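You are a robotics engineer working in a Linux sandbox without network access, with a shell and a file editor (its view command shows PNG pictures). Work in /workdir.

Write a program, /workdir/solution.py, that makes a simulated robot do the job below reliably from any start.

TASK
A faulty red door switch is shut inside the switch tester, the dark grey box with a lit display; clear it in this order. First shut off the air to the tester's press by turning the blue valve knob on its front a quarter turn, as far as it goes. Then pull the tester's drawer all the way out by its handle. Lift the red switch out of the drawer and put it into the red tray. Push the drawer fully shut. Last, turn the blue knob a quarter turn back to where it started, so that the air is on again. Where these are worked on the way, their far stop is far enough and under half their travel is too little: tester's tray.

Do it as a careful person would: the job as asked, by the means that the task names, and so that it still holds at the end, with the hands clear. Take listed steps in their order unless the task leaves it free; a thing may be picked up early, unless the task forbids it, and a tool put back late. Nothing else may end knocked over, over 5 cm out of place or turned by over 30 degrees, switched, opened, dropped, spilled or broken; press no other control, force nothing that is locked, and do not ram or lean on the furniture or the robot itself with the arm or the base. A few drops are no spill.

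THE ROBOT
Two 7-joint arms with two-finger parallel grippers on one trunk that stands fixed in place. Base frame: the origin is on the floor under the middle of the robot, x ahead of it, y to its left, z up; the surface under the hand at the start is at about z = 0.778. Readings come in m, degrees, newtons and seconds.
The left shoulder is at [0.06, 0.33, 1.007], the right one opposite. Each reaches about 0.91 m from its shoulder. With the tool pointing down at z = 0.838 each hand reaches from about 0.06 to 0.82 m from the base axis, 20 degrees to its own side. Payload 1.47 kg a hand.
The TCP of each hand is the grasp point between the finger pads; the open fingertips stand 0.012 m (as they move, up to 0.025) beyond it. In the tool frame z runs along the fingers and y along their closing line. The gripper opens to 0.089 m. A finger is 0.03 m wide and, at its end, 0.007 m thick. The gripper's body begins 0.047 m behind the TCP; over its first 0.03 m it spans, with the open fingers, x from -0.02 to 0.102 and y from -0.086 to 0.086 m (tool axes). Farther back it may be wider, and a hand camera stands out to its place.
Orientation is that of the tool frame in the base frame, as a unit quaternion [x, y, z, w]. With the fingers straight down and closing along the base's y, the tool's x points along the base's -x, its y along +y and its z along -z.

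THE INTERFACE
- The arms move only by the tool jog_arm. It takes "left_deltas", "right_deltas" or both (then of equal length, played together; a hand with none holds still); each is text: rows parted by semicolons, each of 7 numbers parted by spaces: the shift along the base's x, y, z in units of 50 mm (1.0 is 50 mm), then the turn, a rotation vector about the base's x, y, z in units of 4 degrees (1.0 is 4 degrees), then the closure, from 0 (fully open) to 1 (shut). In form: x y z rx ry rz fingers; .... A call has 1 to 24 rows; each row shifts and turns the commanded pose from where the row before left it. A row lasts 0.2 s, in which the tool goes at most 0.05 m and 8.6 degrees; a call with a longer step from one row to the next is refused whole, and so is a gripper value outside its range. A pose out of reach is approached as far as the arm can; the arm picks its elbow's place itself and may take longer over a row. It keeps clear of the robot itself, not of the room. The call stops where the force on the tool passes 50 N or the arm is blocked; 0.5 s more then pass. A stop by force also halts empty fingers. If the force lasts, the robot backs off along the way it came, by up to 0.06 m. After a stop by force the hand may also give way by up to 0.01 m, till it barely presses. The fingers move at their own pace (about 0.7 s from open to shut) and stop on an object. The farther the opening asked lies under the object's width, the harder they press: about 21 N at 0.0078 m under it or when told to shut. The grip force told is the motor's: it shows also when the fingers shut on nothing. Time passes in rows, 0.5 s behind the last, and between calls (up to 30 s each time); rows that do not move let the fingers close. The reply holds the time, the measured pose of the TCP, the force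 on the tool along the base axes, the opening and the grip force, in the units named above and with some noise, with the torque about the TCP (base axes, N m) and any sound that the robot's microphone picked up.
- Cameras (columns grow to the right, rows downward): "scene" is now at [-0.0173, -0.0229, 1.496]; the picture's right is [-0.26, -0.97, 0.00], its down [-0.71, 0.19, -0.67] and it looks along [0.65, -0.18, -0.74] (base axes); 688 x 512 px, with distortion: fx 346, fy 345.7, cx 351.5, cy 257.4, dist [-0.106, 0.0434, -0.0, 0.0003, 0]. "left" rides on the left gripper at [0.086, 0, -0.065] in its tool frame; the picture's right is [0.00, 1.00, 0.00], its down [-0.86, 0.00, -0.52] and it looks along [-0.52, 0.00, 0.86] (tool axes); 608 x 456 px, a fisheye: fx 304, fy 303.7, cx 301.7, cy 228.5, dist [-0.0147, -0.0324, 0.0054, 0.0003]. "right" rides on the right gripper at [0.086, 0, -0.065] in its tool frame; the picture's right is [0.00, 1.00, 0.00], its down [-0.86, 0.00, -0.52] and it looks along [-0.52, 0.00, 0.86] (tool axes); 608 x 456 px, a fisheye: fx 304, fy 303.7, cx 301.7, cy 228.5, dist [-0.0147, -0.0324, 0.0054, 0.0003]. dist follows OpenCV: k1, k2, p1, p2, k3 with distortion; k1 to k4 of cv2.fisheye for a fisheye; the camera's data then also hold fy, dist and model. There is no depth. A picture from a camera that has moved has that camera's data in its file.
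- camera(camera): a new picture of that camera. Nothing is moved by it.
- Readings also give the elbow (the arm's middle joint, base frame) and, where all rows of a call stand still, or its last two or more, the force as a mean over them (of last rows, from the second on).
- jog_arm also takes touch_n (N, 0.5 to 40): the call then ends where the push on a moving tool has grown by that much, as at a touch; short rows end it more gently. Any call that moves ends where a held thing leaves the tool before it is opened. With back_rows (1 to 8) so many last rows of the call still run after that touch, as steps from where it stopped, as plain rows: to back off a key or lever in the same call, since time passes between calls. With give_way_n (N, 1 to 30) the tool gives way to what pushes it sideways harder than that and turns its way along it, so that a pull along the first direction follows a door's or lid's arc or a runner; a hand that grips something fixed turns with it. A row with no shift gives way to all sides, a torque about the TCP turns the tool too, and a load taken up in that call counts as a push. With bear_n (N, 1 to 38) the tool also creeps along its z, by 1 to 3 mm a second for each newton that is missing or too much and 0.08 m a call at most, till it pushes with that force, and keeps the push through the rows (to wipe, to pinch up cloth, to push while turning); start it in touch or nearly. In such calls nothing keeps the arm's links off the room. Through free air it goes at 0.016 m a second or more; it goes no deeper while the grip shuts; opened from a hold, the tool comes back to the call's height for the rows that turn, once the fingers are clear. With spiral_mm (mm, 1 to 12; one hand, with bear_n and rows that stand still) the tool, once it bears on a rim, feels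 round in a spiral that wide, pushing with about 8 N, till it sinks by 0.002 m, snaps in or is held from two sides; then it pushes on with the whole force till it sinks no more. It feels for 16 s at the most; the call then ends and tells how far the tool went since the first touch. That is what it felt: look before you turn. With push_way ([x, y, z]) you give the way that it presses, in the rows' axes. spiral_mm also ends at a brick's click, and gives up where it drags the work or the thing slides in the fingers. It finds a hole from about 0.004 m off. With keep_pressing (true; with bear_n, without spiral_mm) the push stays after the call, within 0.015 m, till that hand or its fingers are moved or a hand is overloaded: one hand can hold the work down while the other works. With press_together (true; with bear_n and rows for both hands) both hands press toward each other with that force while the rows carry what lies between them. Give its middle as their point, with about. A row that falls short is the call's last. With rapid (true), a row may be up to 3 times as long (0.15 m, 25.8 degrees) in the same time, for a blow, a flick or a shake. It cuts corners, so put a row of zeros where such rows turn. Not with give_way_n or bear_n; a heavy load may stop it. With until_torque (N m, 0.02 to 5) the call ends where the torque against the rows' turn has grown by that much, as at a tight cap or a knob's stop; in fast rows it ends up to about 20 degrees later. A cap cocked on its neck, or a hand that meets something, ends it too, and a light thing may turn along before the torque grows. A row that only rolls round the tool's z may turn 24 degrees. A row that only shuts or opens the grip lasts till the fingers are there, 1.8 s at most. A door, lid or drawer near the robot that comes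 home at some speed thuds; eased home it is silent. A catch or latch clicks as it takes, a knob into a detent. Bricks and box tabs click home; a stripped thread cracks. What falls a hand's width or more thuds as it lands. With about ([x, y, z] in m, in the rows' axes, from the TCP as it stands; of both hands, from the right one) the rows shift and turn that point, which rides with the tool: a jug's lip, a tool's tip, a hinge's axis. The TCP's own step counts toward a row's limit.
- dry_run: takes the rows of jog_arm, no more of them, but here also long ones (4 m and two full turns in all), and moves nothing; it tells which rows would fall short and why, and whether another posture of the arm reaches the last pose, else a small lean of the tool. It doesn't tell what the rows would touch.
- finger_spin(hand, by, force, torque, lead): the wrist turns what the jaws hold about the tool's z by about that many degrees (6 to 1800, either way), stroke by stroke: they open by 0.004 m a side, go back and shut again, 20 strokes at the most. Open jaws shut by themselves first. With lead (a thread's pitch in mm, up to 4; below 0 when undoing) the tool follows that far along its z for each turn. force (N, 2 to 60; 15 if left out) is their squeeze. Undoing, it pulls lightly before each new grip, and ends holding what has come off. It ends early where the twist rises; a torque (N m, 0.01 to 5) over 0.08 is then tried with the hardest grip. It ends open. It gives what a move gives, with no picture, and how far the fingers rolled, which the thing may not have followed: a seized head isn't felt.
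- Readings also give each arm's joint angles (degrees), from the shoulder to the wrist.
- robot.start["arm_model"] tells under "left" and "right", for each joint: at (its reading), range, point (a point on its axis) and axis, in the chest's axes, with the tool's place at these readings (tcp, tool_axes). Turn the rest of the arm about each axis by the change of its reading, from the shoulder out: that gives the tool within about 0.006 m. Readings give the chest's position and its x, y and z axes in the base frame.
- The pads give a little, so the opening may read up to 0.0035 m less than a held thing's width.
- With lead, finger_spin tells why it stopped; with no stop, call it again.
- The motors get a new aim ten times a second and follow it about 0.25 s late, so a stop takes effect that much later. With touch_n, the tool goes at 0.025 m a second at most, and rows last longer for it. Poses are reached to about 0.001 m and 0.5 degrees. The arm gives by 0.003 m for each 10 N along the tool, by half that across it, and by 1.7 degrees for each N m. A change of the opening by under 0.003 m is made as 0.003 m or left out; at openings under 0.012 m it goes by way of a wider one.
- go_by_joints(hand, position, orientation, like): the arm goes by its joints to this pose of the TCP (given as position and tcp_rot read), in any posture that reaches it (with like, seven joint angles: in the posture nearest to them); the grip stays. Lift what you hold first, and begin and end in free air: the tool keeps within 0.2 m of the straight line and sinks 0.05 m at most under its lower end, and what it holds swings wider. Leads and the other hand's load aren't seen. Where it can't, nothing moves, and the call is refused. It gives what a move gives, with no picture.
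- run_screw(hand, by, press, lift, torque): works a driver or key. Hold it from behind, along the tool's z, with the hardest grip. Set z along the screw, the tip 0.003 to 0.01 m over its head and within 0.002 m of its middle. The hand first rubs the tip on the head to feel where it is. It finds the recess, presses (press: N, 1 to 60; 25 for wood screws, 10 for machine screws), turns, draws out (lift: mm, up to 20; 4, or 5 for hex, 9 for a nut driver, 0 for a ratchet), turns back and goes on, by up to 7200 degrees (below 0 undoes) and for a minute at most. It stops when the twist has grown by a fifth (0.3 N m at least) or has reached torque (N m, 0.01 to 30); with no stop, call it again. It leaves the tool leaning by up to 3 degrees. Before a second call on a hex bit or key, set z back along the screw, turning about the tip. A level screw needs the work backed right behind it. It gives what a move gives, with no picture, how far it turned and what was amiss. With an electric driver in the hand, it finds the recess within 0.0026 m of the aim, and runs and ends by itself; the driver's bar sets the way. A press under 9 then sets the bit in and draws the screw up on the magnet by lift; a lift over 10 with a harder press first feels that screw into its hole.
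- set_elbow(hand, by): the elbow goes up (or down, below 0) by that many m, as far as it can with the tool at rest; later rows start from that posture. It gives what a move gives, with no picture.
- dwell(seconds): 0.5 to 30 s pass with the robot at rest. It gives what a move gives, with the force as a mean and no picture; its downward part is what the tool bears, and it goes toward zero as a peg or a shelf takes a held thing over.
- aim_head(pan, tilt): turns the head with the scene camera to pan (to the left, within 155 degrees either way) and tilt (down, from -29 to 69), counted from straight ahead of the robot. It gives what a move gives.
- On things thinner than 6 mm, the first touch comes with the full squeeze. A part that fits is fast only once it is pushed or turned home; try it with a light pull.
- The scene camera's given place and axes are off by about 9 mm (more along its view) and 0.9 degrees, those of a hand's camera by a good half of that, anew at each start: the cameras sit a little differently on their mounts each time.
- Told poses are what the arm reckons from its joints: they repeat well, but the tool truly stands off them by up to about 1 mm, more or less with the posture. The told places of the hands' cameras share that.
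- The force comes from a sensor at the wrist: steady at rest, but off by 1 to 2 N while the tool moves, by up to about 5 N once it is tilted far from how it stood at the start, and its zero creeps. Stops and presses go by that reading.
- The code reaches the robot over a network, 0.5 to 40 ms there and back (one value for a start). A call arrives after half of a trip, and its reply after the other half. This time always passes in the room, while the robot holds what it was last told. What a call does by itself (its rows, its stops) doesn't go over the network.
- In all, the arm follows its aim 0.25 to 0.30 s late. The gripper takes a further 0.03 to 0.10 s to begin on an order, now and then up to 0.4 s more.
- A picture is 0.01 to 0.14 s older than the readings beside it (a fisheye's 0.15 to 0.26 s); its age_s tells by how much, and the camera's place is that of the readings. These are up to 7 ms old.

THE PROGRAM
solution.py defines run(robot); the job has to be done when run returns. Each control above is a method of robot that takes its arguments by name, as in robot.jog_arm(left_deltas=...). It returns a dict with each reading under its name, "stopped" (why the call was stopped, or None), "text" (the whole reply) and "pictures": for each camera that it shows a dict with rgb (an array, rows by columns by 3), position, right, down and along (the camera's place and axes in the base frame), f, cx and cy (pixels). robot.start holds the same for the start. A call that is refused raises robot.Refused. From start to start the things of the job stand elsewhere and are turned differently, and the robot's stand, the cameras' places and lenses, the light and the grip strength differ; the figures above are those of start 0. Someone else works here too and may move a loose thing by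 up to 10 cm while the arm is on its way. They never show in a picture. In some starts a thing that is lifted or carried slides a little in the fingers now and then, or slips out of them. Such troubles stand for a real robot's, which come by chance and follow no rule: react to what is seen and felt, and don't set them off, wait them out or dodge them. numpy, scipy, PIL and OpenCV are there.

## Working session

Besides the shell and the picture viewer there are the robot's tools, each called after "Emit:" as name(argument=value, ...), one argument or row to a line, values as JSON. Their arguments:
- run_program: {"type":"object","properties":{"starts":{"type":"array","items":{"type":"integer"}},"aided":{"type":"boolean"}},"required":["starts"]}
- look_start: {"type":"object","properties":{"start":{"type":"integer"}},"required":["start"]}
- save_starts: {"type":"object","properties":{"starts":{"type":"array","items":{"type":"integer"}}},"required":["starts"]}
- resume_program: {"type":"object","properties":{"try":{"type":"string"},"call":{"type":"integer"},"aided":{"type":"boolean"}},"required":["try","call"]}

Start 0 reads:
clock: 0.0
left_position: [0.3905, -0.0257, 1.0778]
left_tcp_rot: [0.0, 1.0, 0.0, 0.0]
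left_contact_force: [0.0, 0.0, 0.0]
left_ft_torque: [0.0, 0.0, 0.0]
left_grip_width: 0.0889
left_gripper_force: 0.0
left_joint angles: [42.0, 1.4, 5.2, 97.2, -0.1, 81.5, -132.9]
left_elbow: [0.101, 0.2871, 1.2991]
right_position: [0.2841, -0.2699, 1.1929]
right_tcp_rot: [0.0, 1.0, 0.0, 0.0]
right_contact_force: [0.0, 0.0, 0.0]
right_ft_torque: [0.0, 0.0, 0.0]
right_grip_width: 0.0889
right_gripper_force: 0.0
right_joint angles: [62.1, -46.2, -21.0, 112.0, -16.1, 111.5, -138.8]
right_elbow: [-0.0071, -0.4959, 1.2449]
chest position: [0.0001, 0.0001, 1.0068]
chest axes: [[1.0, 0.0, 0.0], [0.0, 1.0, 0.0], [0.0, 0.0, 1.0]]
head pan, tilt: [-15.1, 47.6]
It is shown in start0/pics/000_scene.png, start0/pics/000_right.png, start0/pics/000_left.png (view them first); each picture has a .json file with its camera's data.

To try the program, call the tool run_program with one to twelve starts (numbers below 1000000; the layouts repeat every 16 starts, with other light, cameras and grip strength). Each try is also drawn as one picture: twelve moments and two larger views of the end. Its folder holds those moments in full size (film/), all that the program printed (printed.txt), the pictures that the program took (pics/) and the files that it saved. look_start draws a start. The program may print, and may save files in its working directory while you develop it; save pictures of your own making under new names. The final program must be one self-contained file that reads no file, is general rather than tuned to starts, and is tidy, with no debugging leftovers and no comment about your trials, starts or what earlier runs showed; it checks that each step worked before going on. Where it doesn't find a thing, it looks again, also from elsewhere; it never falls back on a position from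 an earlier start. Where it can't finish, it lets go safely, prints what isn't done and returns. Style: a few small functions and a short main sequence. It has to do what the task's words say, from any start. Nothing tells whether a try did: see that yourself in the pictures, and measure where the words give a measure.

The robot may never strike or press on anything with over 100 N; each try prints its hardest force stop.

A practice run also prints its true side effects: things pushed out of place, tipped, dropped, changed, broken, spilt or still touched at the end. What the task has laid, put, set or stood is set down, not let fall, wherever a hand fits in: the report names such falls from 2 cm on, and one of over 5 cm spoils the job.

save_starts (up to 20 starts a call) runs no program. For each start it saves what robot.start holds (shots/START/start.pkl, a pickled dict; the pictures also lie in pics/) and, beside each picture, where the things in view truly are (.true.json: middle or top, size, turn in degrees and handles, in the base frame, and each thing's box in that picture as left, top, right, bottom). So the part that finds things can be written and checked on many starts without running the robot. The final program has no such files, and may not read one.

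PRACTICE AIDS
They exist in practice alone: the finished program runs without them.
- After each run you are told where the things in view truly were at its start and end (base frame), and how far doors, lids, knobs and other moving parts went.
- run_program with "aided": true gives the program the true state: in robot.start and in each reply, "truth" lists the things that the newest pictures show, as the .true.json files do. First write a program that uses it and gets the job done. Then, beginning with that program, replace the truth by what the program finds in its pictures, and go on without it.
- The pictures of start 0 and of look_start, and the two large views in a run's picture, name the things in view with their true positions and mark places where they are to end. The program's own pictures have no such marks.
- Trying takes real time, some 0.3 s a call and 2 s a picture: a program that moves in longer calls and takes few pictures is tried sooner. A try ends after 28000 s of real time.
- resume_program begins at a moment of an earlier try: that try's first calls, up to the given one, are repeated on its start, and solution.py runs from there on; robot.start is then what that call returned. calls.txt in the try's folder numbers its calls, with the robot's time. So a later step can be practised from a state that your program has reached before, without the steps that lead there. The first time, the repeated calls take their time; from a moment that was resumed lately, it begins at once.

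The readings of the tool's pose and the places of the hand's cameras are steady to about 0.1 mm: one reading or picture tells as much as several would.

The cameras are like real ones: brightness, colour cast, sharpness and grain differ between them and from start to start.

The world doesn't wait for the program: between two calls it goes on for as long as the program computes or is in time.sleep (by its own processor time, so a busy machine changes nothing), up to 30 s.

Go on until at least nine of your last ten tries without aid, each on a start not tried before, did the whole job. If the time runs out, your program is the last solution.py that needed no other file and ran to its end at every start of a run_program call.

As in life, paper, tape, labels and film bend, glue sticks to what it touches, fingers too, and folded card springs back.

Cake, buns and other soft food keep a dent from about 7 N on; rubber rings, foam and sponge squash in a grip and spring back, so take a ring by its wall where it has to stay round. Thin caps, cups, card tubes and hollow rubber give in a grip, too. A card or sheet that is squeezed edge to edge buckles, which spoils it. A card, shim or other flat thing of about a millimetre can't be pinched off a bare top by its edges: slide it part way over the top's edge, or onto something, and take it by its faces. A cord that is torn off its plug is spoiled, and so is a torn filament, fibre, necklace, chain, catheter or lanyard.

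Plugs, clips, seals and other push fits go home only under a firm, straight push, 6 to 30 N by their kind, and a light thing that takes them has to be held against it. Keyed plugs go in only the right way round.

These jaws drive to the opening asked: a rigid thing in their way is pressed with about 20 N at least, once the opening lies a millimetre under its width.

```bash
cd /workdir; ls -laR . | head -50; cat start0/pics/*.json; nproc; python3 -V
```

```text
.:
total 16
drwxr-xr-x  4 agent agent 4096 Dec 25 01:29 .
drwxr-xr-x 22 root  root  4096 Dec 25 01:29 ..
drwxr-xr-x  2 agent agent 4096 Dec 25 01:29 pics
drwxr-xr-x  3 agent agent 4096 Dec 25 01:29 start0

./pics:
total 8
drwxr-xr-x 2 agent agent 4096 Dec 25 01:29 .
drwxr-xr-x 4 agent agent 4096 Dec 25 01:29 ..

./start0:
total 12
drwxr-xr-x 3 agent agent 4096 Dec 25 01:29 .
drwxr-xr-x 4 agent agent 4096 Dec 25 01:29 ..
drwxr-xr-x 2 agent agent 4096 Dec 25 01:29 pics

./start0/pics:
total 1284
drwxr-xr-x 2 agent agent   4096 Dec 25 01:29 .
drwxr-xr-x 3 agent agent   4096 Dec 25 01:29 ..
-rw-r--r-- 1 agent agent    268 Jan  1  1970 000_left.json
-rw-r--r-- 1 agent agent 422267 Jan  1  1970 000_left.png
-rw-r--r-- 1 agent agent    274 Jan  1  1970 000_right.json
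-rw-r--r-- 1 agent agent 385938 Jan  1  1970 000_right.png
-rw-r--r-- 1 agent agent    275 Jan  1  1970 000_scene.json
-rw-r--r-- 1 agent agent 477453 Jan  1  1970 000_scene.png
{"position": [0.3039, -0.025, 1.1413], "right": [0.0001, 1.0, -0.002], "down": [0.8566, 0.001, 0.516], "along": [0.516, -0.0018, -0.8566], "f": 304.0, "cx": 301.7, "cy": 228.5, "fy": 303.7, "dist": [-0.0147, -0.0324, 0.0054, 0.0003], "model": "fisheye", "age_s": 0.19}{"position": [0.1974, -0.2702, 1.2572], "right": [0.0007, 1.0, -0.0021], "down": [0.8566, 0.0005, 0.5161], "along": [0.5161, -0.0021, -0.8566], "f": 304.0, "cx": 301.7, "cy": 228.5, "fy": 303.7, "dist": [-0.0147, -0.0324, 0.0054, 0.0003], "model": "fisheye", "age_s": 0.197}{"position": [-0.0173, -0.0229, 1.496], "right": [-0.2607, -0.9654, 0.0], "down": [-0.7131, 0.1926, -0.6741], "along": [0.6508, -0.1757, -0.7386], "f": 346.0, "cx": 351.5, "cy": 257.4, "fy": 345.7, "dist": [-0.106, 0.0434, -0.0, 0.0003, 0], "model": "radial", "age_s": 0.048}2
Python 3.13.15
```

View /workdir/start0/pics/000_scene.png

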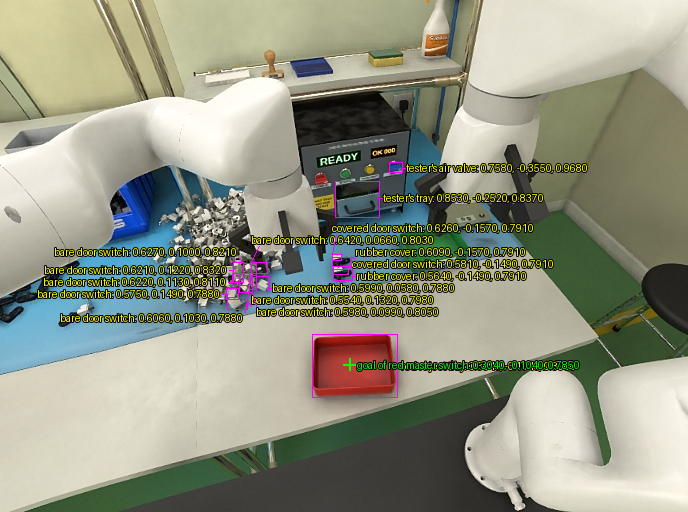

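View /workdir/start0/pics/000_right.png

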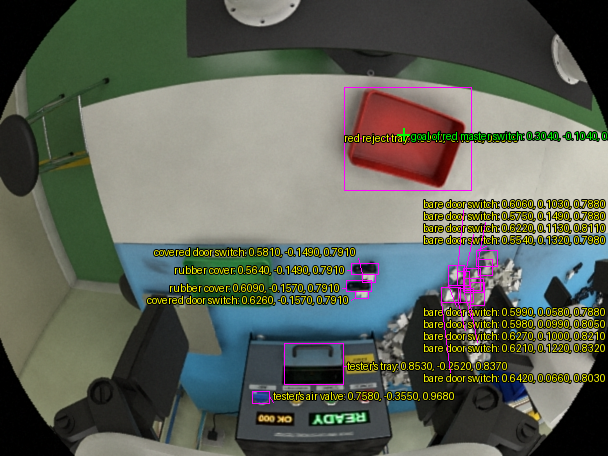

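View /workdir/start0/pics/000_left.png

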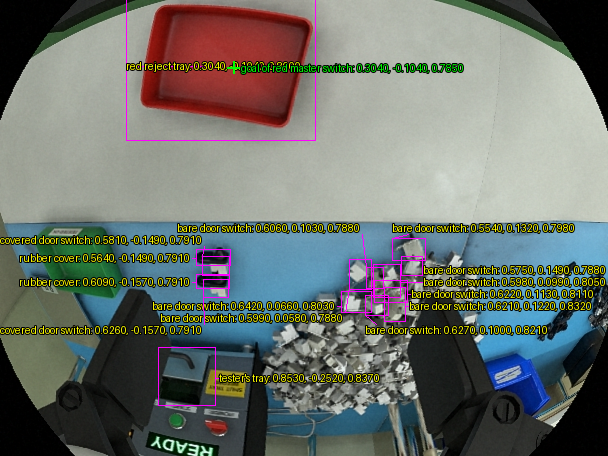

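Emit:
save_starts(
  starts=[0,1,2,3,4,5,6,7,8,9,10,11,12,13,14,15],
)

```text
shots/0: start.pkl, pics/000_scene.true.json, pics/000_right.true.json, pics/000_left.true.json
shots/1: start.pkl, pics/000_scene.true.json, pics/000_right.true.json, pics/000_left.true.json
shots/2: start.pkl, pics/000_scene.true.json, pics/000_right.true.json, pics/000_left.true.json
shots/3: start.pkl, pics/000_scene.true.json, pics/000_right.true.json, pics/000_left.true.json
shots/4: start.pkl, pics/000_scene.true.json, pics/000_right.true.json, pics/000_left.true.json
shots/5: start.pkl, pics/000_scene.true.json, pics/000_right.true.json, pics/000_left.true.json
shots/6: start.pkl, pics/000_scene.true.json, pics/000_right.true.json, pics/000_left.true.json
shots/7: start.pkl, pics/000_scene.true.json, pics/000_right.true.json, pics/000_left.true.json
shots/8: start.pkl, pics/000_scene.true.json, pics/000_right.true.json, pics/000_left.true.json
shots/9: start.pkl, pics/000_scene.true.json, pics/000_right.true.json, pics/000_left.true.json
shots/10: start.pkl, pics/000_scene.true.json, pics/000_right.true.json, pics/000_left.true.json
shots/11: start.pkl, pics/000_scene.true.json, pics/000_right.true.json, pics/000_left.true.json
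shots/12: start.pkl, pics/000_scene.true.json, pics/000_right.true.json, pics/000_left.true.json
shots/13: start.pkl, pics/000_scene.true.json, pics/000_right.true.json, pics/000_left.true.json
shots/14: start.pkl, pics/000_scene.true.json, pics/000_right.true.json, pics/000_left.true.json
shots/15: start.pkl, pics/000_scene.true.json, pics/000_right.true.json, pics/000_left.true.json
```

```bash
cd /workdir; ls -R shots/0; cat shots/0/pics/000_scene.true.json; python3 -c "
import pickle
s=pickle.load(open('shots/0/start.pkl','rb'))
for k,v in s.items():
    if k=='pictures':
        for c,p in v.items(): print(c,{a:(b if a!='rgb' else b.shape) for a,b in p.items()})
    else: print(k,':',v)
"
```

```text
shots/0:
pics
start.pkl

shots/0/pics:
000_left.json
000_left.png
000_left.true.json
000_right.json
000_right.png
000_right.true.json
000_scene.json
000_scene.png
000_scene.true.json
{"time_s": 0.0, "things": [{"name": "tester's air valve", "centre": [0.758, -0.355, 0.968], "handles": [[0.752, -0.355, 0.968]], "moves": "turns", "axis": [1.0, 0.0, 0.0], "pivot": [0.77, -0.355, 0.968], "now": 90.0, "shut_open": [0.0, 90.0], "box": [389, 162, 402, 172]}, {"name": "tester's tray", "centre": [0.853, -0.252, 0.837], "handles": [[0.729, -0.25, 0.858]], "moves": "slides", "axis": [-1.0, 0.0, 0.0], "now": 0.0, "shut_open": [0.0, 0.19], "box": [335, 181, 379, 217]}, {"name": "red reject tray", "centre": [0.304, -0.104, 0.8], "size": [0.17, 0.12, 0.045], "yaw": 77.0, "tilt": 0, "foot_top_z": [0.778, 0.823], "box": [312, 334, 397, 397]}, {"name": "rubber cover", "centre": [0.564, -0.149, 0.791], "size": [0.05, 0.022, 0.015], "yaw": -90.0, "tilt": 90, "foot_top_z": [0.78, 0.802], "box": [333, 269, 352, 280]}, {"name": "covered door switch", "centre": [0.581, -0.149, 0.791], "size":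 [0.045, 0.018, 0.028], "yaw": -90.0, "tilt": 90, "foot_top_z": [0.782, 0.8], "box": [333, 266, 348, 274]}, {"name": "bare door switch", "centre": [0.554, 0.132, 0.798], "size": [0.045, 0.018, 0.028], "yaw": -52.0, "tilt": 140, "foot_top_z": [0.777, 0.819], "box": [227, 297, 247, 309]}, {"name": "bare door switch", "centre": [0.599, 0.058, 0.788], "size": [0.045, 0.018, 0.028], "yaw": -33.0, "tilt": 75, "foot_top_z": [0.772, 0.805], "box": [256, 276, 268, 291]}, {"name": "bare door switch", "centre": [0.598, 0.099, 0.805], "size": [0.045, 0.018, 0.028], "yaw": -63.0, "tilt": 91, "foot_top_z": [0.787, 0.824], "box": [239, 273, 252, 292]}, {"name": "bare door switch", "centre": [0.627, 0.1, 0.821], "size": [0.045, 0.018, 0.028], "yaw": 91.0, "tilt": 153, "foot_top_z": [0.798, 0.844], "box": [243, 263, 256, 275]}, {"name": "bare door switch", "centre": [0.621, 0.122, 0.832], "size": [0.045, 0.018, 0.028], "yaw": 157.0, "tilt": 166, "foot_top_z": [0.816, 0.848], "box": [233, 262, 243, 282]}, {"name": "bare door switch", "centre": [0.622, 0.113, 0.811], "size": [0.045, 0.018, 0.028], "yaw": -64.0, "tilt": 92, "foot_top_z": [0.801, 0.82], "box": [232, 273, 250, 285]}, {"name": "bare door switch", "centre": [0.575, 0.149, 0.788], "size": [0.045, 0.018, 0.028], "yaw": 169.0, "tilt": 87, "foot_top_z": [0.779, 0.798], "box": [226, 288, 238, 299]}, {"name": "rubber cover", "centre": [0.609, -0.157, 0.791], "size": [0.05, 0.022, 0.015], "yaw": -90.0, "tilt": 90, "foot_top_z": [0.78, 0.802], "box": [332, 257, 351, 266]}, {"name": "bare door switch", "centre": [0.642, 0.066, 0.803], "size": [0.045, 0.018, 0.028], "yaw": 83.0, "tilt": 77, "foot_top_z": [0.791, 0.816], "box": [251, 262, 267, 273]}, {"name": "bare door switch", "centre": [0.606, 0.103, 0.788], "size": [0.045, 0.018, 0.028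], "yaw": 91.0, "tilt": 85, "foot_top_z": [0.778, 0.798], "box": [249, 277, 256, 289]}, {"name": "covered door switch", "centre": [0.626, -0.157, 0.791], "size": [0.045, 0.018, 0.028], "yaw": -90.0, "tilt": 90, "foot_top_z": [0.782, 0.8], "box": [332, 254, 341, 260]}]}stopped : None
text : clock: 0.0
left_position: [0.3905, -0.0257, 1.0778]
left_tcp_rot: [0.0, 1.0, 0.0, 0.0]
left_contact_force: [0.0, 0.0, 0.0]
left_ft_torque: [0.0, 0.0, 0.0]
left_grip_width: 0.0889
left_gripper_force: 0.0
left_joint angles: [42.0, 1.4, 5.2, 97.2, -0.1, 81.5, -132.9]
left_elbow: [0.101, 0.2871, 1.2991]
right_position: [0.2841, -0.2699, 1.1929]
right_tcp_rot: [0.0, 1.0, 0.0, 0.0]
right_contact_force: [0.0, 0.0, 0.0]
right_ft_torque: [0.0, 0.0, 0.0]
right_grip_width: 0.0889
right_gripper_force: 0.0
right_joint angles: [62.1, -46.2, -21.0, 112.0, -16.1, 111.5, -138.8]
right_elbow: [-0.0071, -0.4959, 1.2449]
chest position: [0.0001, 0.0001, 1.0068]
chest axes: [[1.0, 0.0, 0.0], [0.0, 1.0, 0.0], [0.0, 0.0, 1.0]]
head pan, tilt: [-15.1, 47.6]
clock : 0.0
left_position : [0.3905, -0.0257, 1.0778]
left_tcp_rot : [0.0, 1.0, 0.0, 0.0]
left_contact_force : [0.0, 0.0, 0.0]
left_ft_torque : [0.0, 0.0, 0.0]
left_grip_width : 0.0889
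left_gripper_force : 0.0
left_joint angles : [42.0, 1.4, 5.2, 97.2, -0.1, 81.5, -132.9]
left_elbow : [0.101, 0.2871, 1.2991]
right_position : [0.2841, -0.2699, 1.1929]
right_tcp_rot : [0.0, 1.0, 0.0, 0.0]
right_contact_force : [0.0, 0.0, 0.0]
right_ft_torque : [0.0, 0.0, 0.0]
right_grip_width : 0.0889
right_gripper_force : 0.0
right_joint angles : [62.1, -46.2, -21.0, 112.0, -16.1, 111.5, -138.8]
right_elbow : [-0.0071, -0.4959, 1.2449]
chest position : [0.0001, 0.0001, 1.0068]
chest axes : [[1.0, 0.0, 0.0], [0.0, 1.0, 0.0], [0.0, 0.0, 1.0]]
head pan, tilt : [-15.1, 47.6]
scene {'position': array([-0.0173, -0.0229,  1.496 ]), 'right': array([-0.2607, -0.9654,  0.    ]), 'down': array([-0.7131,  0.1926, -0.6741]), 'along': array([ 0.6508, -0.1757, -0.7386]), 'f': 346.0, 'cx': 351.5, 'cy': 257.4, 'fy': 345.7, 'dist': array([-0.106 ,  0.0434, -0.    ,  0.0003,  0.    ]), 'model': 'radial', 'age_s': 0.048, 'rgb': (512, 688, 3)}
right {'position': array([ 0.1974, -0.2702,  1.2572]), 'right': array([ 7.0e-04,  1.0e+00, -2.1e-03]), 'down': array([8.566e-01, 5.000e-04, 5.161e-01]), 'along': array([ 0.5161, -0.0021, -0.8566]), 'f': 304.0, 'cx': 301.7, 'cy': 228.5, 'fy': 303.7, 'dist': array([-0.0147, -0.0324,  0.0054,  0.0003]), 'model': 'fisheye', 'age_s': 0.197, 'rgb': (456, 608, 3)}
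left {'position': array([ 0.3039, -0.025 ,  1.1413]), 'right': array([ 1.e-04,  1.e+00, -2.e-03]), 'down': array([0.8566, 0.001 , 0.516 ]), 'along': array([ 0.516 , -0.0018, -0.8566]), 'f': 304.0, 'cx': 301.7, 'cy': 228.5, 'fy': 303.7, 'dist': array([-0.0147, -0.0324,  0.0054,  0.0003]), 'model': 'fisheye', 'age_s': 0.19, 'rgb': (456, 608, 3)}
arm_model : {'left': {'at': [41.96, 1.37, 5.18, 97.16, -0.08, 81.48, -132.86], 'range': [[-175.0, 175.0], [-116.0, 118.0], [-175.0, 175.0], [-3.0, 181.0], [-175.0, 175.0], [-95.0, 178.0], [-175.0, 175.0]], 'point': [[0.06, 0.33, 0.0], [0.06, 0.33, 0.0], [0.0652, 0.3253, 0.2929], [0.1009, 0.2868, 0.2917], [0.3392, 0.0302, 0.3175], [0.3392, 0.0302, 0.3175], [0.3908, -0.0256, 0.2205]], 'axis': [[0.0, 0.0, -1.0], [0.6686, 0.7436, 0.0], [-0.0178, 0.016, -0.9997], [0.733, 0.6802, -0.0022], [-0.6725, 0.7251, 0.1482], [0.7332, 0.6801, -0.0007], [0.0006, 0.0004, 1.0]], 'slides': [False, False, False, False, False, False, False], 'tcp': [0.3907, -0.0257, 0.0707], 'tool_axes': [[-1.0, 0.0002, 0.0006], [0.0002, 1.0, -0.0004], [-0.0006, -0.0004, -1.0]]}, 'right': {'at': [62.09, -46.22, -20.98, 112.02, -16.11, 111.48, -138.75], 'range': [[-175.0, 175.0], [-116.0, 118.0], [-175.0, 175.0], [-3.0, 181.0], [-175.0, 175.0], [-95.0, 178.0], [-175.0, 175.0]], 'point': [[0.06, -0.33, 0.0], [0.06, -0.33, 0.0], [-0.039, -0.517, 0.2027], [-0.0065, -0.4958, 0.2381], [0.227, -0.32, 0.4326], [0.227, -0.32, 0.4326], [0.2842, -0.2699, 0.3356]], 'axis': [[0.0, 0.0, 1.0], [-0.8837, 0.4681, 0.0], [-0.338, -0.6381, 0.6918], [-0.7091, 0.656, 0.2586], [0.7004, 0.613, 0.3656], [-0.6587, 0.7524, 0.0004], [-0.0007, -0.0002, -1.0]], 'slides': [False, False, False, False, False, False, False], 'tcp': [0.2841, -0.2699, 0.1858], 'tool_axes': [[-1.0, 0.0008, 0.0007], [0.0008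, 1.0, -0.0002], [-0.0007, -0.0002, -1.0]]}}
```

```bash
cd /workdir; python3 -c "
import pickle,numpy as np
from PIL import Image
for j in range(4):
    ims=[pickle.load(open(f'shots/{i}/start.pkl','rb'))['pictures']['scene']['rgb'] for i in range(4*j,4*j+4)]
    Image.fromarray(np.vstack([np.hstack(ims[:2]),np.hstack(ims[2:])])).save(f'pics/m{j}.png')
"
```

```text
(no output)
```

View /workdir/pics/m0.png

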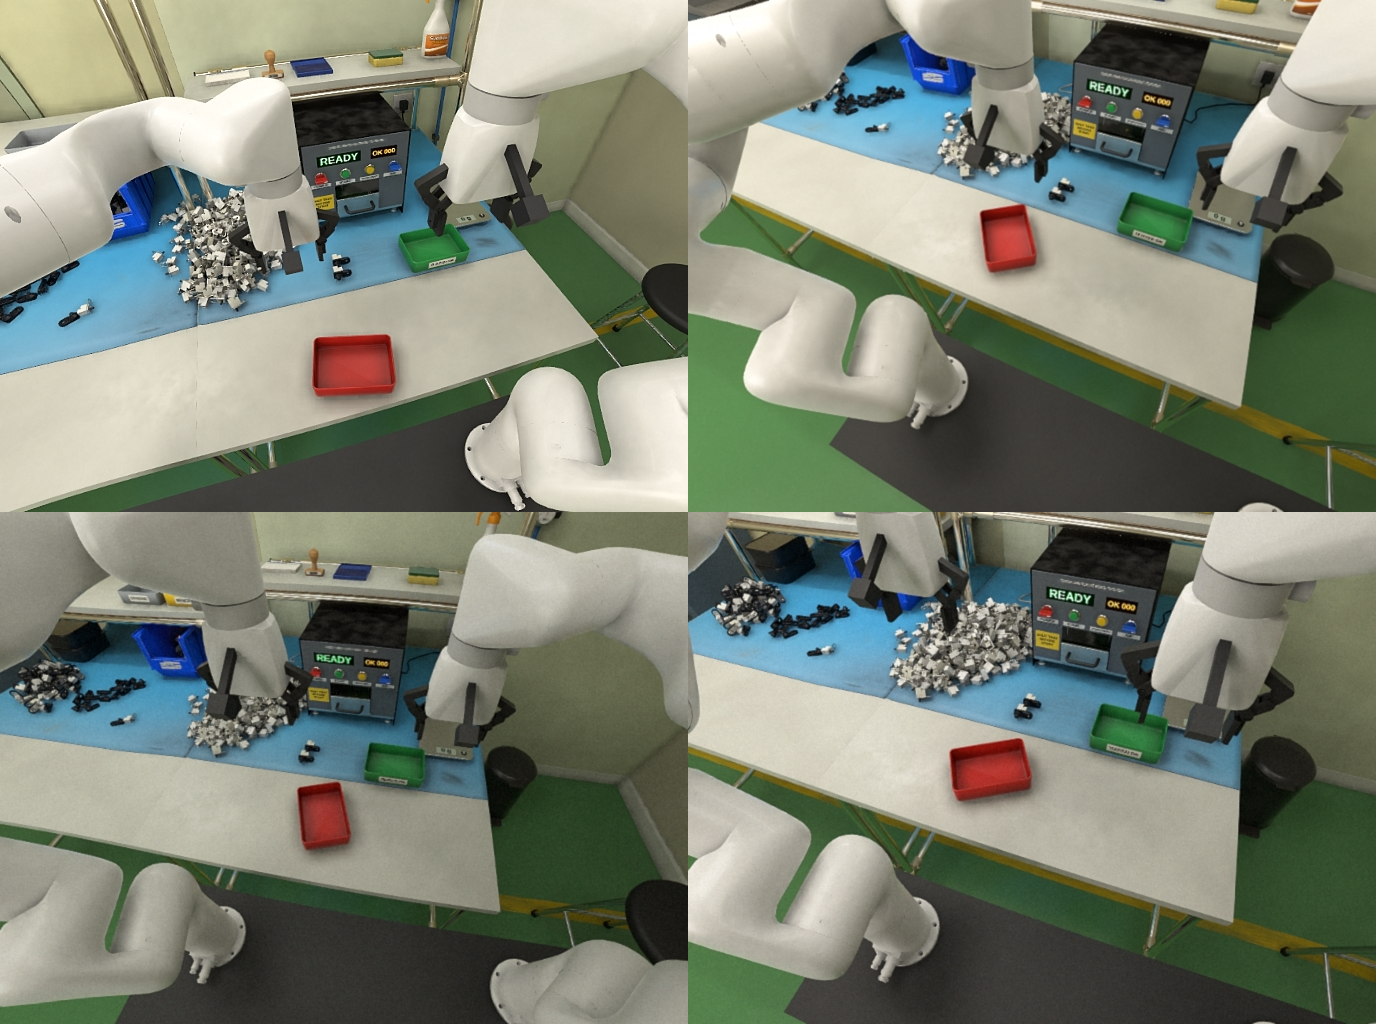

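View /workdir/pics/m1.png

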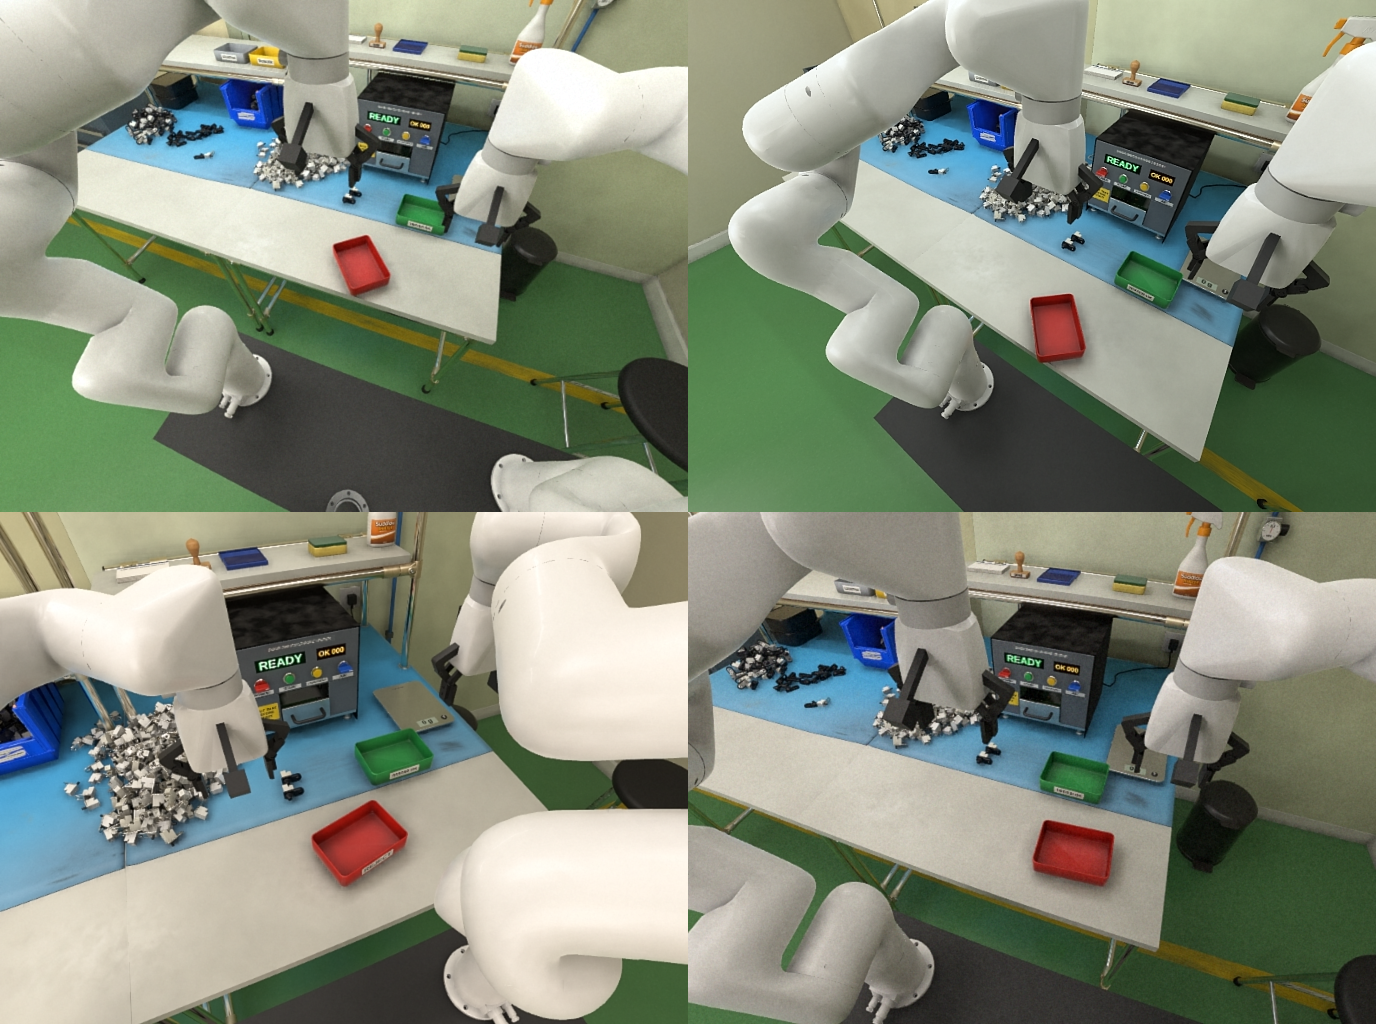

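View /workdir/pics/m2.png

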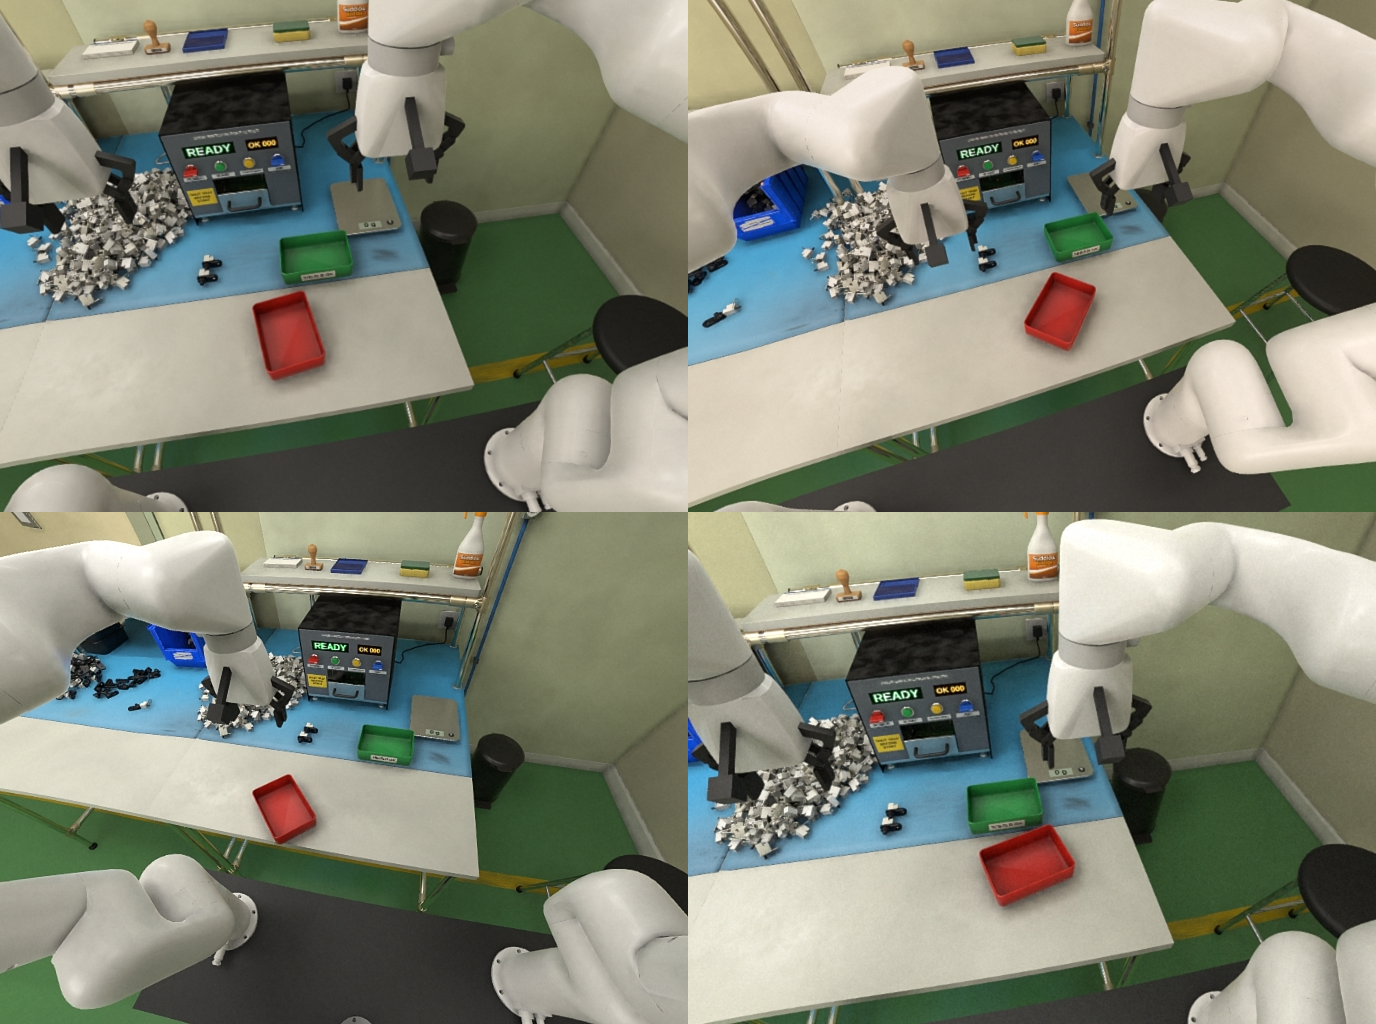

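View /workdir/pics/m3.png

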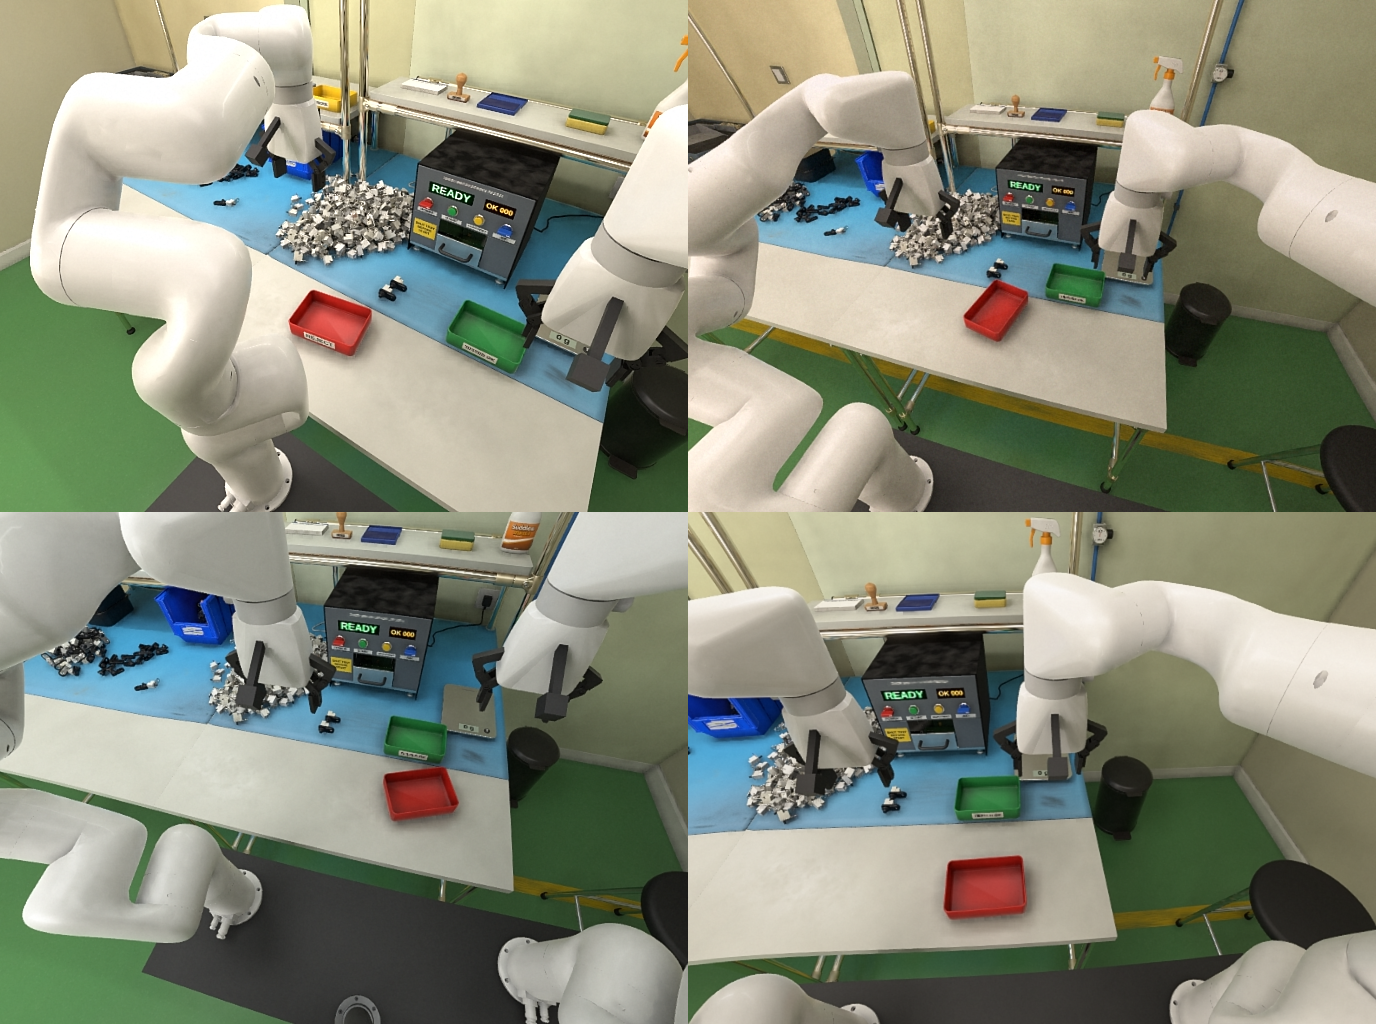

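```bash
cd /workdir; cat > tr.py <<'E'
import pickle,json,glob
def truth(i):
    T={}
    for c in ['scene','left','right']:
        for t in json.load(open(f'shots/{i}/pics/000_{c}.true.json'))['things']:
            T.setdefault(t['name'],t)
    return T
def start(i): return pickle.load(open(f'shots/{i}/start.pkl','rb'))
if __name__=='__main__':
  for i in range(16):
    s=start(i);T=truth(i)
    print(i,'L',s['left_position'],'R',s['right_position'],s['head pan, tilt'],s['chest position'],s['left_tcp_rot'],s['right_tcp_rot'])
    for n,t in T.items():
        if 'tester' in n or n.startswith('red'): print('    ',{k:v for k,v in t.items() if k not in('box','moves','tilt')})
E
python3 tr.py | tr -d "'"
```

```text
0 L [0.3905, -0.0257, 1.0778] R [0.2841, -0.2699, 1.1929] [-15.1, 47.6] [0.0001, 0.0001, 1.0068] [0.0, 1.0, 0.0, 0.0] [0.0, 1.0, 0.0, 0.0]
     {name: "testers air valve", centre: [0.758, -0.355, 0.968], handles: [[0.752, -0.355, 0.968]], axis: [1.0, 0.0, 0.0], pivot: [0.77, -0.355, 0.968], now: 90.0, shut_open: [0.0, 90.0]}
     {name: "testers tray", centre: [0.853, -0.252, 0.837], handles: [[0.729, -0.25, 0.858]], axis: [-1.0, 0.0, 0.0], now: 0.0, shut_open: [0.0, 0.19]}
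     {name: red reject tray, centre: [0.304, -0.104, 0.8], size: [0.17, 0.12, 0.045], yaw: 77.0, foot_top_z: [0.778, 0.823]}
1 L [0.3689, 0.2792, 1.1032] R [0.3857, -0.0702, 1.134] [26.0, 53.6] [0.0, -0.0002, 1.0069] [0.001, 1.0, 0.0, 0.001] [0.0, 1.0, 0.0, 0.0]
     {name: "testers air valve", centre: [0.808, 0.095, 0.968], handles: [[0.802, 0.095, 0.968]], axis: [1.0, 0.0, 0.0], pivot: [0.82, 0.095, 0.968], now: 90.0, shut_open: [0.0, 90.0]}
     {name: "testers tray", centre: [0.903, 0.197, 0.837], handles: [[0.779, 0.2, 0.858]], axis: [-1.0, 0.0, 0.0], now: 0.0, shut_open: [0.0, 0.19]}
     {name: red reject tray, centre: [0.43, 0.355, 0.8], size: [0.17, 0.12, 0.045], yaw: -144.0, foot_top_z: [0.778, 0.823]}
2 L [0.3279, 0.2141, 1.1825] R [0.3816, -0.0851, 1.1335] [9.7, 50.6] [0.0001, -0.0001, 1.007] [0.0, 1.0, 0.0, 0.0] [-0.002, 1.0, 0.0, 0.001]
     {name: "testers air valve", centre: [0.758, 0.045, 0.968], handles: [[0.752, 0.045, 0.968]], axis: [1.0, 0.0, 0.0], pivot: [0.77, 0.045, 0.968], now: 90.0, shut_open: [0.0, 90.0]}
     {name: "testers tray", centre: [0.853, 0.148, 0.837], handles: [[0.729, 0.15, 0.858]], axis: [-1.0, 0.0, 0.0], now: 0.0, shut_open: [0.0, 0.19]}
     {name: red reject tray, centre: [0.379, 0.155, 0.8], size: [0.17, 0.12, 0.045], yaw: -160.0, foot_top_z: [0.778, 0.823]}
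3 L [0.4014, 0.3653, 1.181] R [0.3197, -0.0249, 1.1735] [19.9, 53.2] [0.0, -0.0001, 1.0069] [-0.001, 1.0, 0.001, 0.0] [0.0, 1.0, 0.0, 0.0]
     {name: "testers air valve", centre: [0.808, 0.095, 0.968], handles: [[0.802, 0.095, 0.968]], axis: [1.0, 0.0, 0.0], pivot: [0.82, 0.095, 0.968], now: 90.0, shut_open: [0.0, 90.0]}
     {name: "testers tray", centre: [0.903, 0.197, 0.837], handles: [[0.779, 0.2, 0.858]], axis: [-1.0, 0.0, 0.0], now: 0.0, shut_open: [0.0, 0.19]}
     {name: red reject tray, centre: [0.424, 0.307, 0.8], size: [0.17, 0.12, 0.045], yaw: 121.0, foot_top_z: [0.778, 0.823]}
4 L [0.3367, 0.1999, 1.2001] R [0.3859, -0.0644, 1.1077] [19.5, 53.3] [0.0001, -0.0, 1.0073] [0.0, 1.0, 0.0, 0.0] [-0.001, 1.0, 0.0, 0.001]
     {name: "testers air valve", centre: [0.908, 0.095, 0.968], handles: [[0.902, 0.095, 0.968]], axis: [1.0, 0.0, 0.0], pivot: [0.92, 0.095, 0.968], now: 90.0, shut_open: [0.0, 90.0]}
     {name: "testers tray", centre: [1.003, 0.197, 0.837], handles: [[0.879, 0.2, 0.858]], axis: [-1.0, 0.0, 0.0], now: 0.0, shut_open: [0.0, 0.19]}
     {name: red reject tray, centre: [0.457, 0.169, 0.8], size: [0.17, 0.12, 0.045], yaw: 41.0, foot_top_z: [0.778, 0.823]}
5 L [0.2957, 0.2578, 1.1927] R [0.3181, -0.0368, 1.1683] [35.7, 47.9] [-0.0003, -0.0001, 1.0069] [-0.002, 1.0, 0.001, -0.001] [0.0, 1.0, 0.0, 0.0]
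     {name: "testers air valve", centre: [0.758, 0.145, 0.968], handles: [[0.752, 0.145, 0.968]], axis: [1.0, 0.0, 0.0], pivot: [0.77, 0.145, 0.968], now: 90.0, shut_open: [0.0, 90.0]}
     {name: "testers tray", centre: [0.853, 0.247, 0.837], handles: [[0.729, 0.25, 0.858]], axis: [-1.0, 0.0, 0.0], now: 0.0, shut_open: [0.0, 0.19]}
     {name: red reject tray, centre: [0.295, 0.225, 0.8], size: [0.17, 0.12, 0.045], yaw: -138.0, foot_top_z: [0.778, 0.823]}
6 L [0.3903, -0.0361, 1.0775] R [0.3855, -0.4251, 1.1319] [-22.7, 45.8] [0.0, -0.0001, 1.0069] [0.0, 1.0, 0.001, 0.0] [0.0, 1.0, -0.001, 0.0]
     {name: "testers air valve", centre: [0.758, -0.355, 0.968], handles: [[0.752, -0.355, 0.968]], axis: [1.0, 0.0, 0.0], pivot: [0.77, -0.355, 0.968], now: 90.0, shut_open: [0.0, 90.0]}
     {name: "testers tray", centre: [0.853, -0.252, 0.837], handles: [[0.729, -0.25, 0.858]], axis: [-1.0, 0.0, 0.0], now: 0.0, shut_open: [0.0, 0.19]}
     {name: red reject tray, centre: [0.382, -0.235, 0.8], size: [0.17, 0.12, 0.045], yaw: -76.0, foot_top_z: [0.778, 0.823]}
7 L [0.302, 0.2497, 1.2066] R [0.3887, -0.0483, 1.1355] [18.5, 45.7] [0.0001, -0.0, 1.0072] [0.0, 1.0, 0.0, 0.0] [0.001, 1.0, -0.001, 0.001]
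     {name: "testers air valve", centre: [0.808, 0.195, 0.968], handles: [[0.802, 0.195, 0.968]], axis: [1.0, 0.0, 0.0], pivot: [0.82, 0.195, 0.968], now: 90.0, shut_open: [0.0, 90.0]}
     {name: "testers tray", centre: [0.903, 0.298, 0.837], handles: [[0.779, 0.3, 0.858]], axis: [-1.0, 0.0, 0.0], now: 0.0, shut_open: [0.0, 0.19]}
     {name: red reject tray, centre: [0.404, 0.077, 0.8], size: [0.17, 0.12, 0.045], yaw: 95.0, foot_top_z: [0.778, 0.823]}
8 L [0.3733, 0.2734, 1.1872] R [0.3694, -0.1296, 1.1953] [-9.7, 50.3] [0.0, -0.0001, 1.007] [0.0, 1.0, 0.0, 0.0] [0.0, 1.0, 0.0, 0.0]
     {name: "testers air valve", centre: [0.758, 0.045, 0.968], handles: [[0.752, 0.045, 0.968]], axis: [1.0, 0.0, 0.0], pivot: [0.77, 0.045, 0.968], now: 90.0, shut_open: [0.0, 90.0]}
     {name: "testers tray", centre: [0.853, 0.147, 0.837], handles: [[0.729, 0.15, 0.858]], axis: [-1.0, 0.0, 0.0], now: 0.0, shut_open: [0.0, 0.19]}
     {name: red reject tray, centre: [0.379, 0.066, 0.8], size: [0.17, 0.12, 0.045], yaw: -170.0, foot_top_z: [0.778, 0.823]}
     {name: "testers power switch", centre: [0.758, 0.255, 0.968], handles: [[0.752, 0.255, 0.968]], axis: [1.0, 0.0, 0.0], pivot: [0.77, 0.255, 0.968], now: 90.0, shut_open: [0.0, 90.0]}
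9 L [0.3907, 0.0258, 1.0781] R [0.3516, -0.3009, 1.1255] [-18.7, 50.8] [0.0001, 0.0, 1.007] [0.0, 1.0, 0.0, 0.0] [-0.001, 1.0, 0.001, 0.001]
     {name: "testers air valve", centre: [0.758, -0.255, 0.968], handles: [[0.752, -0.255, 0.968]], axis: [1.0, 0.0, 0.0], pivot: [0.77, -0.255, 0.968], now: 90.0, shut_open: [0.0, 90.0]}
     {name: "testers tray", centre: [0.853, -0.153, 0.837], handles: [[0.729, -0.15, 0.858]], axis: [-1.0, 0.0, 0.0], now: 0.0, shut_open: [0.0, 0.19]}
     {name: red reject tray, centre: [0.369, -0.187, 0.8], size: [0.17, 0.12, 0.045], yaw: 137.0, foot_top_z: [0.778, 0.823]}
     {name: "testers power switch", centre: [0.758, -0.045, 0.968], handles: [[0.752, -0.045, 0.968]], axis: [1.0, 0.0, 0.0], pivot: [0.77, -0.045, 0.968], now: 90.0, shut_open: [0.0, 90.0]}
10 L [0.3686, 0.2793, 1.1177] R [0.4139, -0.5165, 1.1903] [11.2, 51.6] [0.0, -0.0, 1.007] [0.001, 1.0, 0.0, 0.0] [-0.001, 1.0, 0.001, -0.001]
     {name: "testers air valve", centre: [0.808, 0.095, 0.968], handles: [[0.802, 0.095, 0.968]], axis: [1.0, 0.0, 0.0], pivot: [0.82, 0.095, 0.968], now: 90.0, shut_open: [0.0, 90.0]}
     {name: "testers tray", centre: [0.903, 0.197, 0.837], handles: [[0.779, 0.2, 0.858]], axis: [-1.0, 0.0, 0.0], now: 0.0, shut_open: [0.0, 0.19]}
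     {name: red reject tray, centre: [0.35, 0.281, 0.8], size: [0.17, 0.12, 0.045], yaw: -138.0, foot_top_z: [0.778, 0.823]}
11 L [0.377, 0.2684, 1.1408] R [0.3689, -0.1322, 1.1366] [-9.1, 45.0] [-0.0, 0.0001, 1.0068] [0.0, 1.0, 0.0, -0.001] [0.0, 1.0, -0.001, 0.0]
     {name: "testers air valve", centre: [0.758, 0.045, 0.968], handles: [[0.752, 0.045, 0.968]], axis: [1.0, 0.0, 0.0], pivot: [0.77, 0.045, 0.968], now: 90.0, shut_open: [0.0, 90.0]}
     {name: "testers tray", centre: [0.853, 0.148, 0.837], handles: [[0.729, 0.15, 0.858]], axis: [-1.0, 0.0, 0.0], now: 0.0, shut_open: [0.0, 0.19]}
     {name: red reject tray, centre: [0.414, -0.045, 0.8], size: [0.17, 0.12, 0.045], yaw: 105.0, foot_top_z: [0.778, 0.823]}
     {name: "testers power switch", centre: [0.758, 0.255, 0.968], handles: [[0.752, 0.255, 0.968]], axis: [1.0, 0.0, 0.0], pivot: [0.77, 0.255, 0.968], now: 90.0, shut_open: [0.0, 90.0]}
12 L [0.434, 0.4917, 1.1581] R [0.3197, -0.0244, 1.1411] [34.3, 41.4] [0.0002, 0.0001, 1.0069] [0.0, 1.0, 0.0, -0.001] [0.0, 1.0, 0.0, 0.0]
     {name: "testers air valve", centre: [0.758, 0.145, 0.968], handles: [[0.752, 0.145, 0.968]], axis: [1.0, 0.0, 0.0], pivot: [0.77, 0.145, 0.968], now: 90.0, shut_open: [0.0, 90.0]}
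     {name: "testers tray", centre: [0.853, 0.247, 0.837], handles: [[0.729, 0.25, 0.858]], axis: [-1.0, 0.0, 0.0], now: 0.0, shut_open: [0.0, 0.19]}
     {name: red reject tray, centre: [0.409, 0.416, 0.8], size: [0.17, 0.12, 0.045], yaw: -80.0, foot_top_z: [0.778, 0.823]}
     {name: "testers power switch", centre: [0.758, 0.355, 0.968], handles: [[0.752, 0.355, 0.968]], axis: [1.0, 0.0, 0.0], pivot: [0.77, 0.355, 0.968], now: 90.0, shut_open: [0.0, 90.0]}
13 L [0.4257, 0.3741, 1.1428] R [0.4624, -0.0186, 1.1021] [13.7, 40.4] [0.0002, 0.0001, 1.007] [0.0, 1.0, 0.0, 0.0] [0.0, 1.0, 0.0, 0.0]
     {name: "testers air valve", centre: [0.858, 0.145, 0.968], handles: [[0.852, 0.145, 0.968]], axis: [1.0, 0.0, 0.0], pivot: [0.87, 0.145, 0.968], now: 90.0, shut_open: [0.0, 90.0]}
     {name: "testers tray", centre: [0.953, 0.247, 0.837], handles: [[0.829, 0.25, 0.858]], axis: [-1.0, 0.0, 0.0], now: 0.0, shut_open: [0.0, 0.19]}
     {name: red reject tray, centre: [0.525, 0.286, 0.802], size: [0.17, 0.12, 0.045], yaw: 167.0, foot_top_z: [0.778, 0.825]}
14 L [0.3234, 0.2218, 1.1393] R [0.3673, -0.1355, 1.1628] [13.7, 54.8] [0.0001, -0.0001, 1.0071] [-0.001, 1.0, 0.002, -0.001] [0.0, 1.0, -0.001, 0.0]
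     {name: "testers air valve", centre: [0.758, 0.045, 0.968], handles: [[0.752, 0.045, 0.968]], axis: [1.0, 0.0, 0.0], pivot: [0.77, 0.045, 0.968], now: 90.0, shut_open: [0.0, 90.0]}
     {name: "testers tray", centre: [0.853, 0.147, 0.837], handles: [[0.729, 0.15, 0.858]], axis: [-1.0, 0.0, 0.0], now: 0.0, shut_open: [0.0, 0.19]}
     {name: red reject tray, centre: [0.402, -0.046, 0.8], size: [0.17, 0.12, 0.045], yaw: 111.0, foot_top_z: [0.778, 0.823]}
15 L [0.381, 0.2627, 1.1011] R [0.3879, -0.0518, 1.1067] [-3.7, 45.3] [0.0, -0.0, 1.0073] [0.0, 1.0, 0.0, 0.0] [-0.001, 1.0, 0.0, 0.0]
     {name: "testers air valve", centre: [0.758, 0.145, 0.968], handles: [[0.752, 0.145, 0.968]], axis: [1.0, 0.0, 0.0], pivot: [0.77, 0.145, 0.968], now: 90.0, shut_open: [0.0, 90.0]}
     {name: "testers tray", centre: [0.853, 0.247, 0.837], handles: [[0.729, 0.25, 0.858]], axis: [-1.0, 0.0, 0.0], now: 0.0, shut_open: [0.0, 0.19]}
     {name: red reject tray, centre: [0.326, 0.081, 0.8], size: [0.17, 0.12, 0.045], yaw: 92.0, foot_top_z: [0.778, 0.823]}
     {name: "testers power switch", centre: [0.758, 0.355, 0.968], handles: [[0.752, 0.355, 0.968]], axis: [1.0, 0.0, 0.0], pivot: [0.77, 0.355, 0.968], now: 90.0, shut_open: [0.0, 90.0]}
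```

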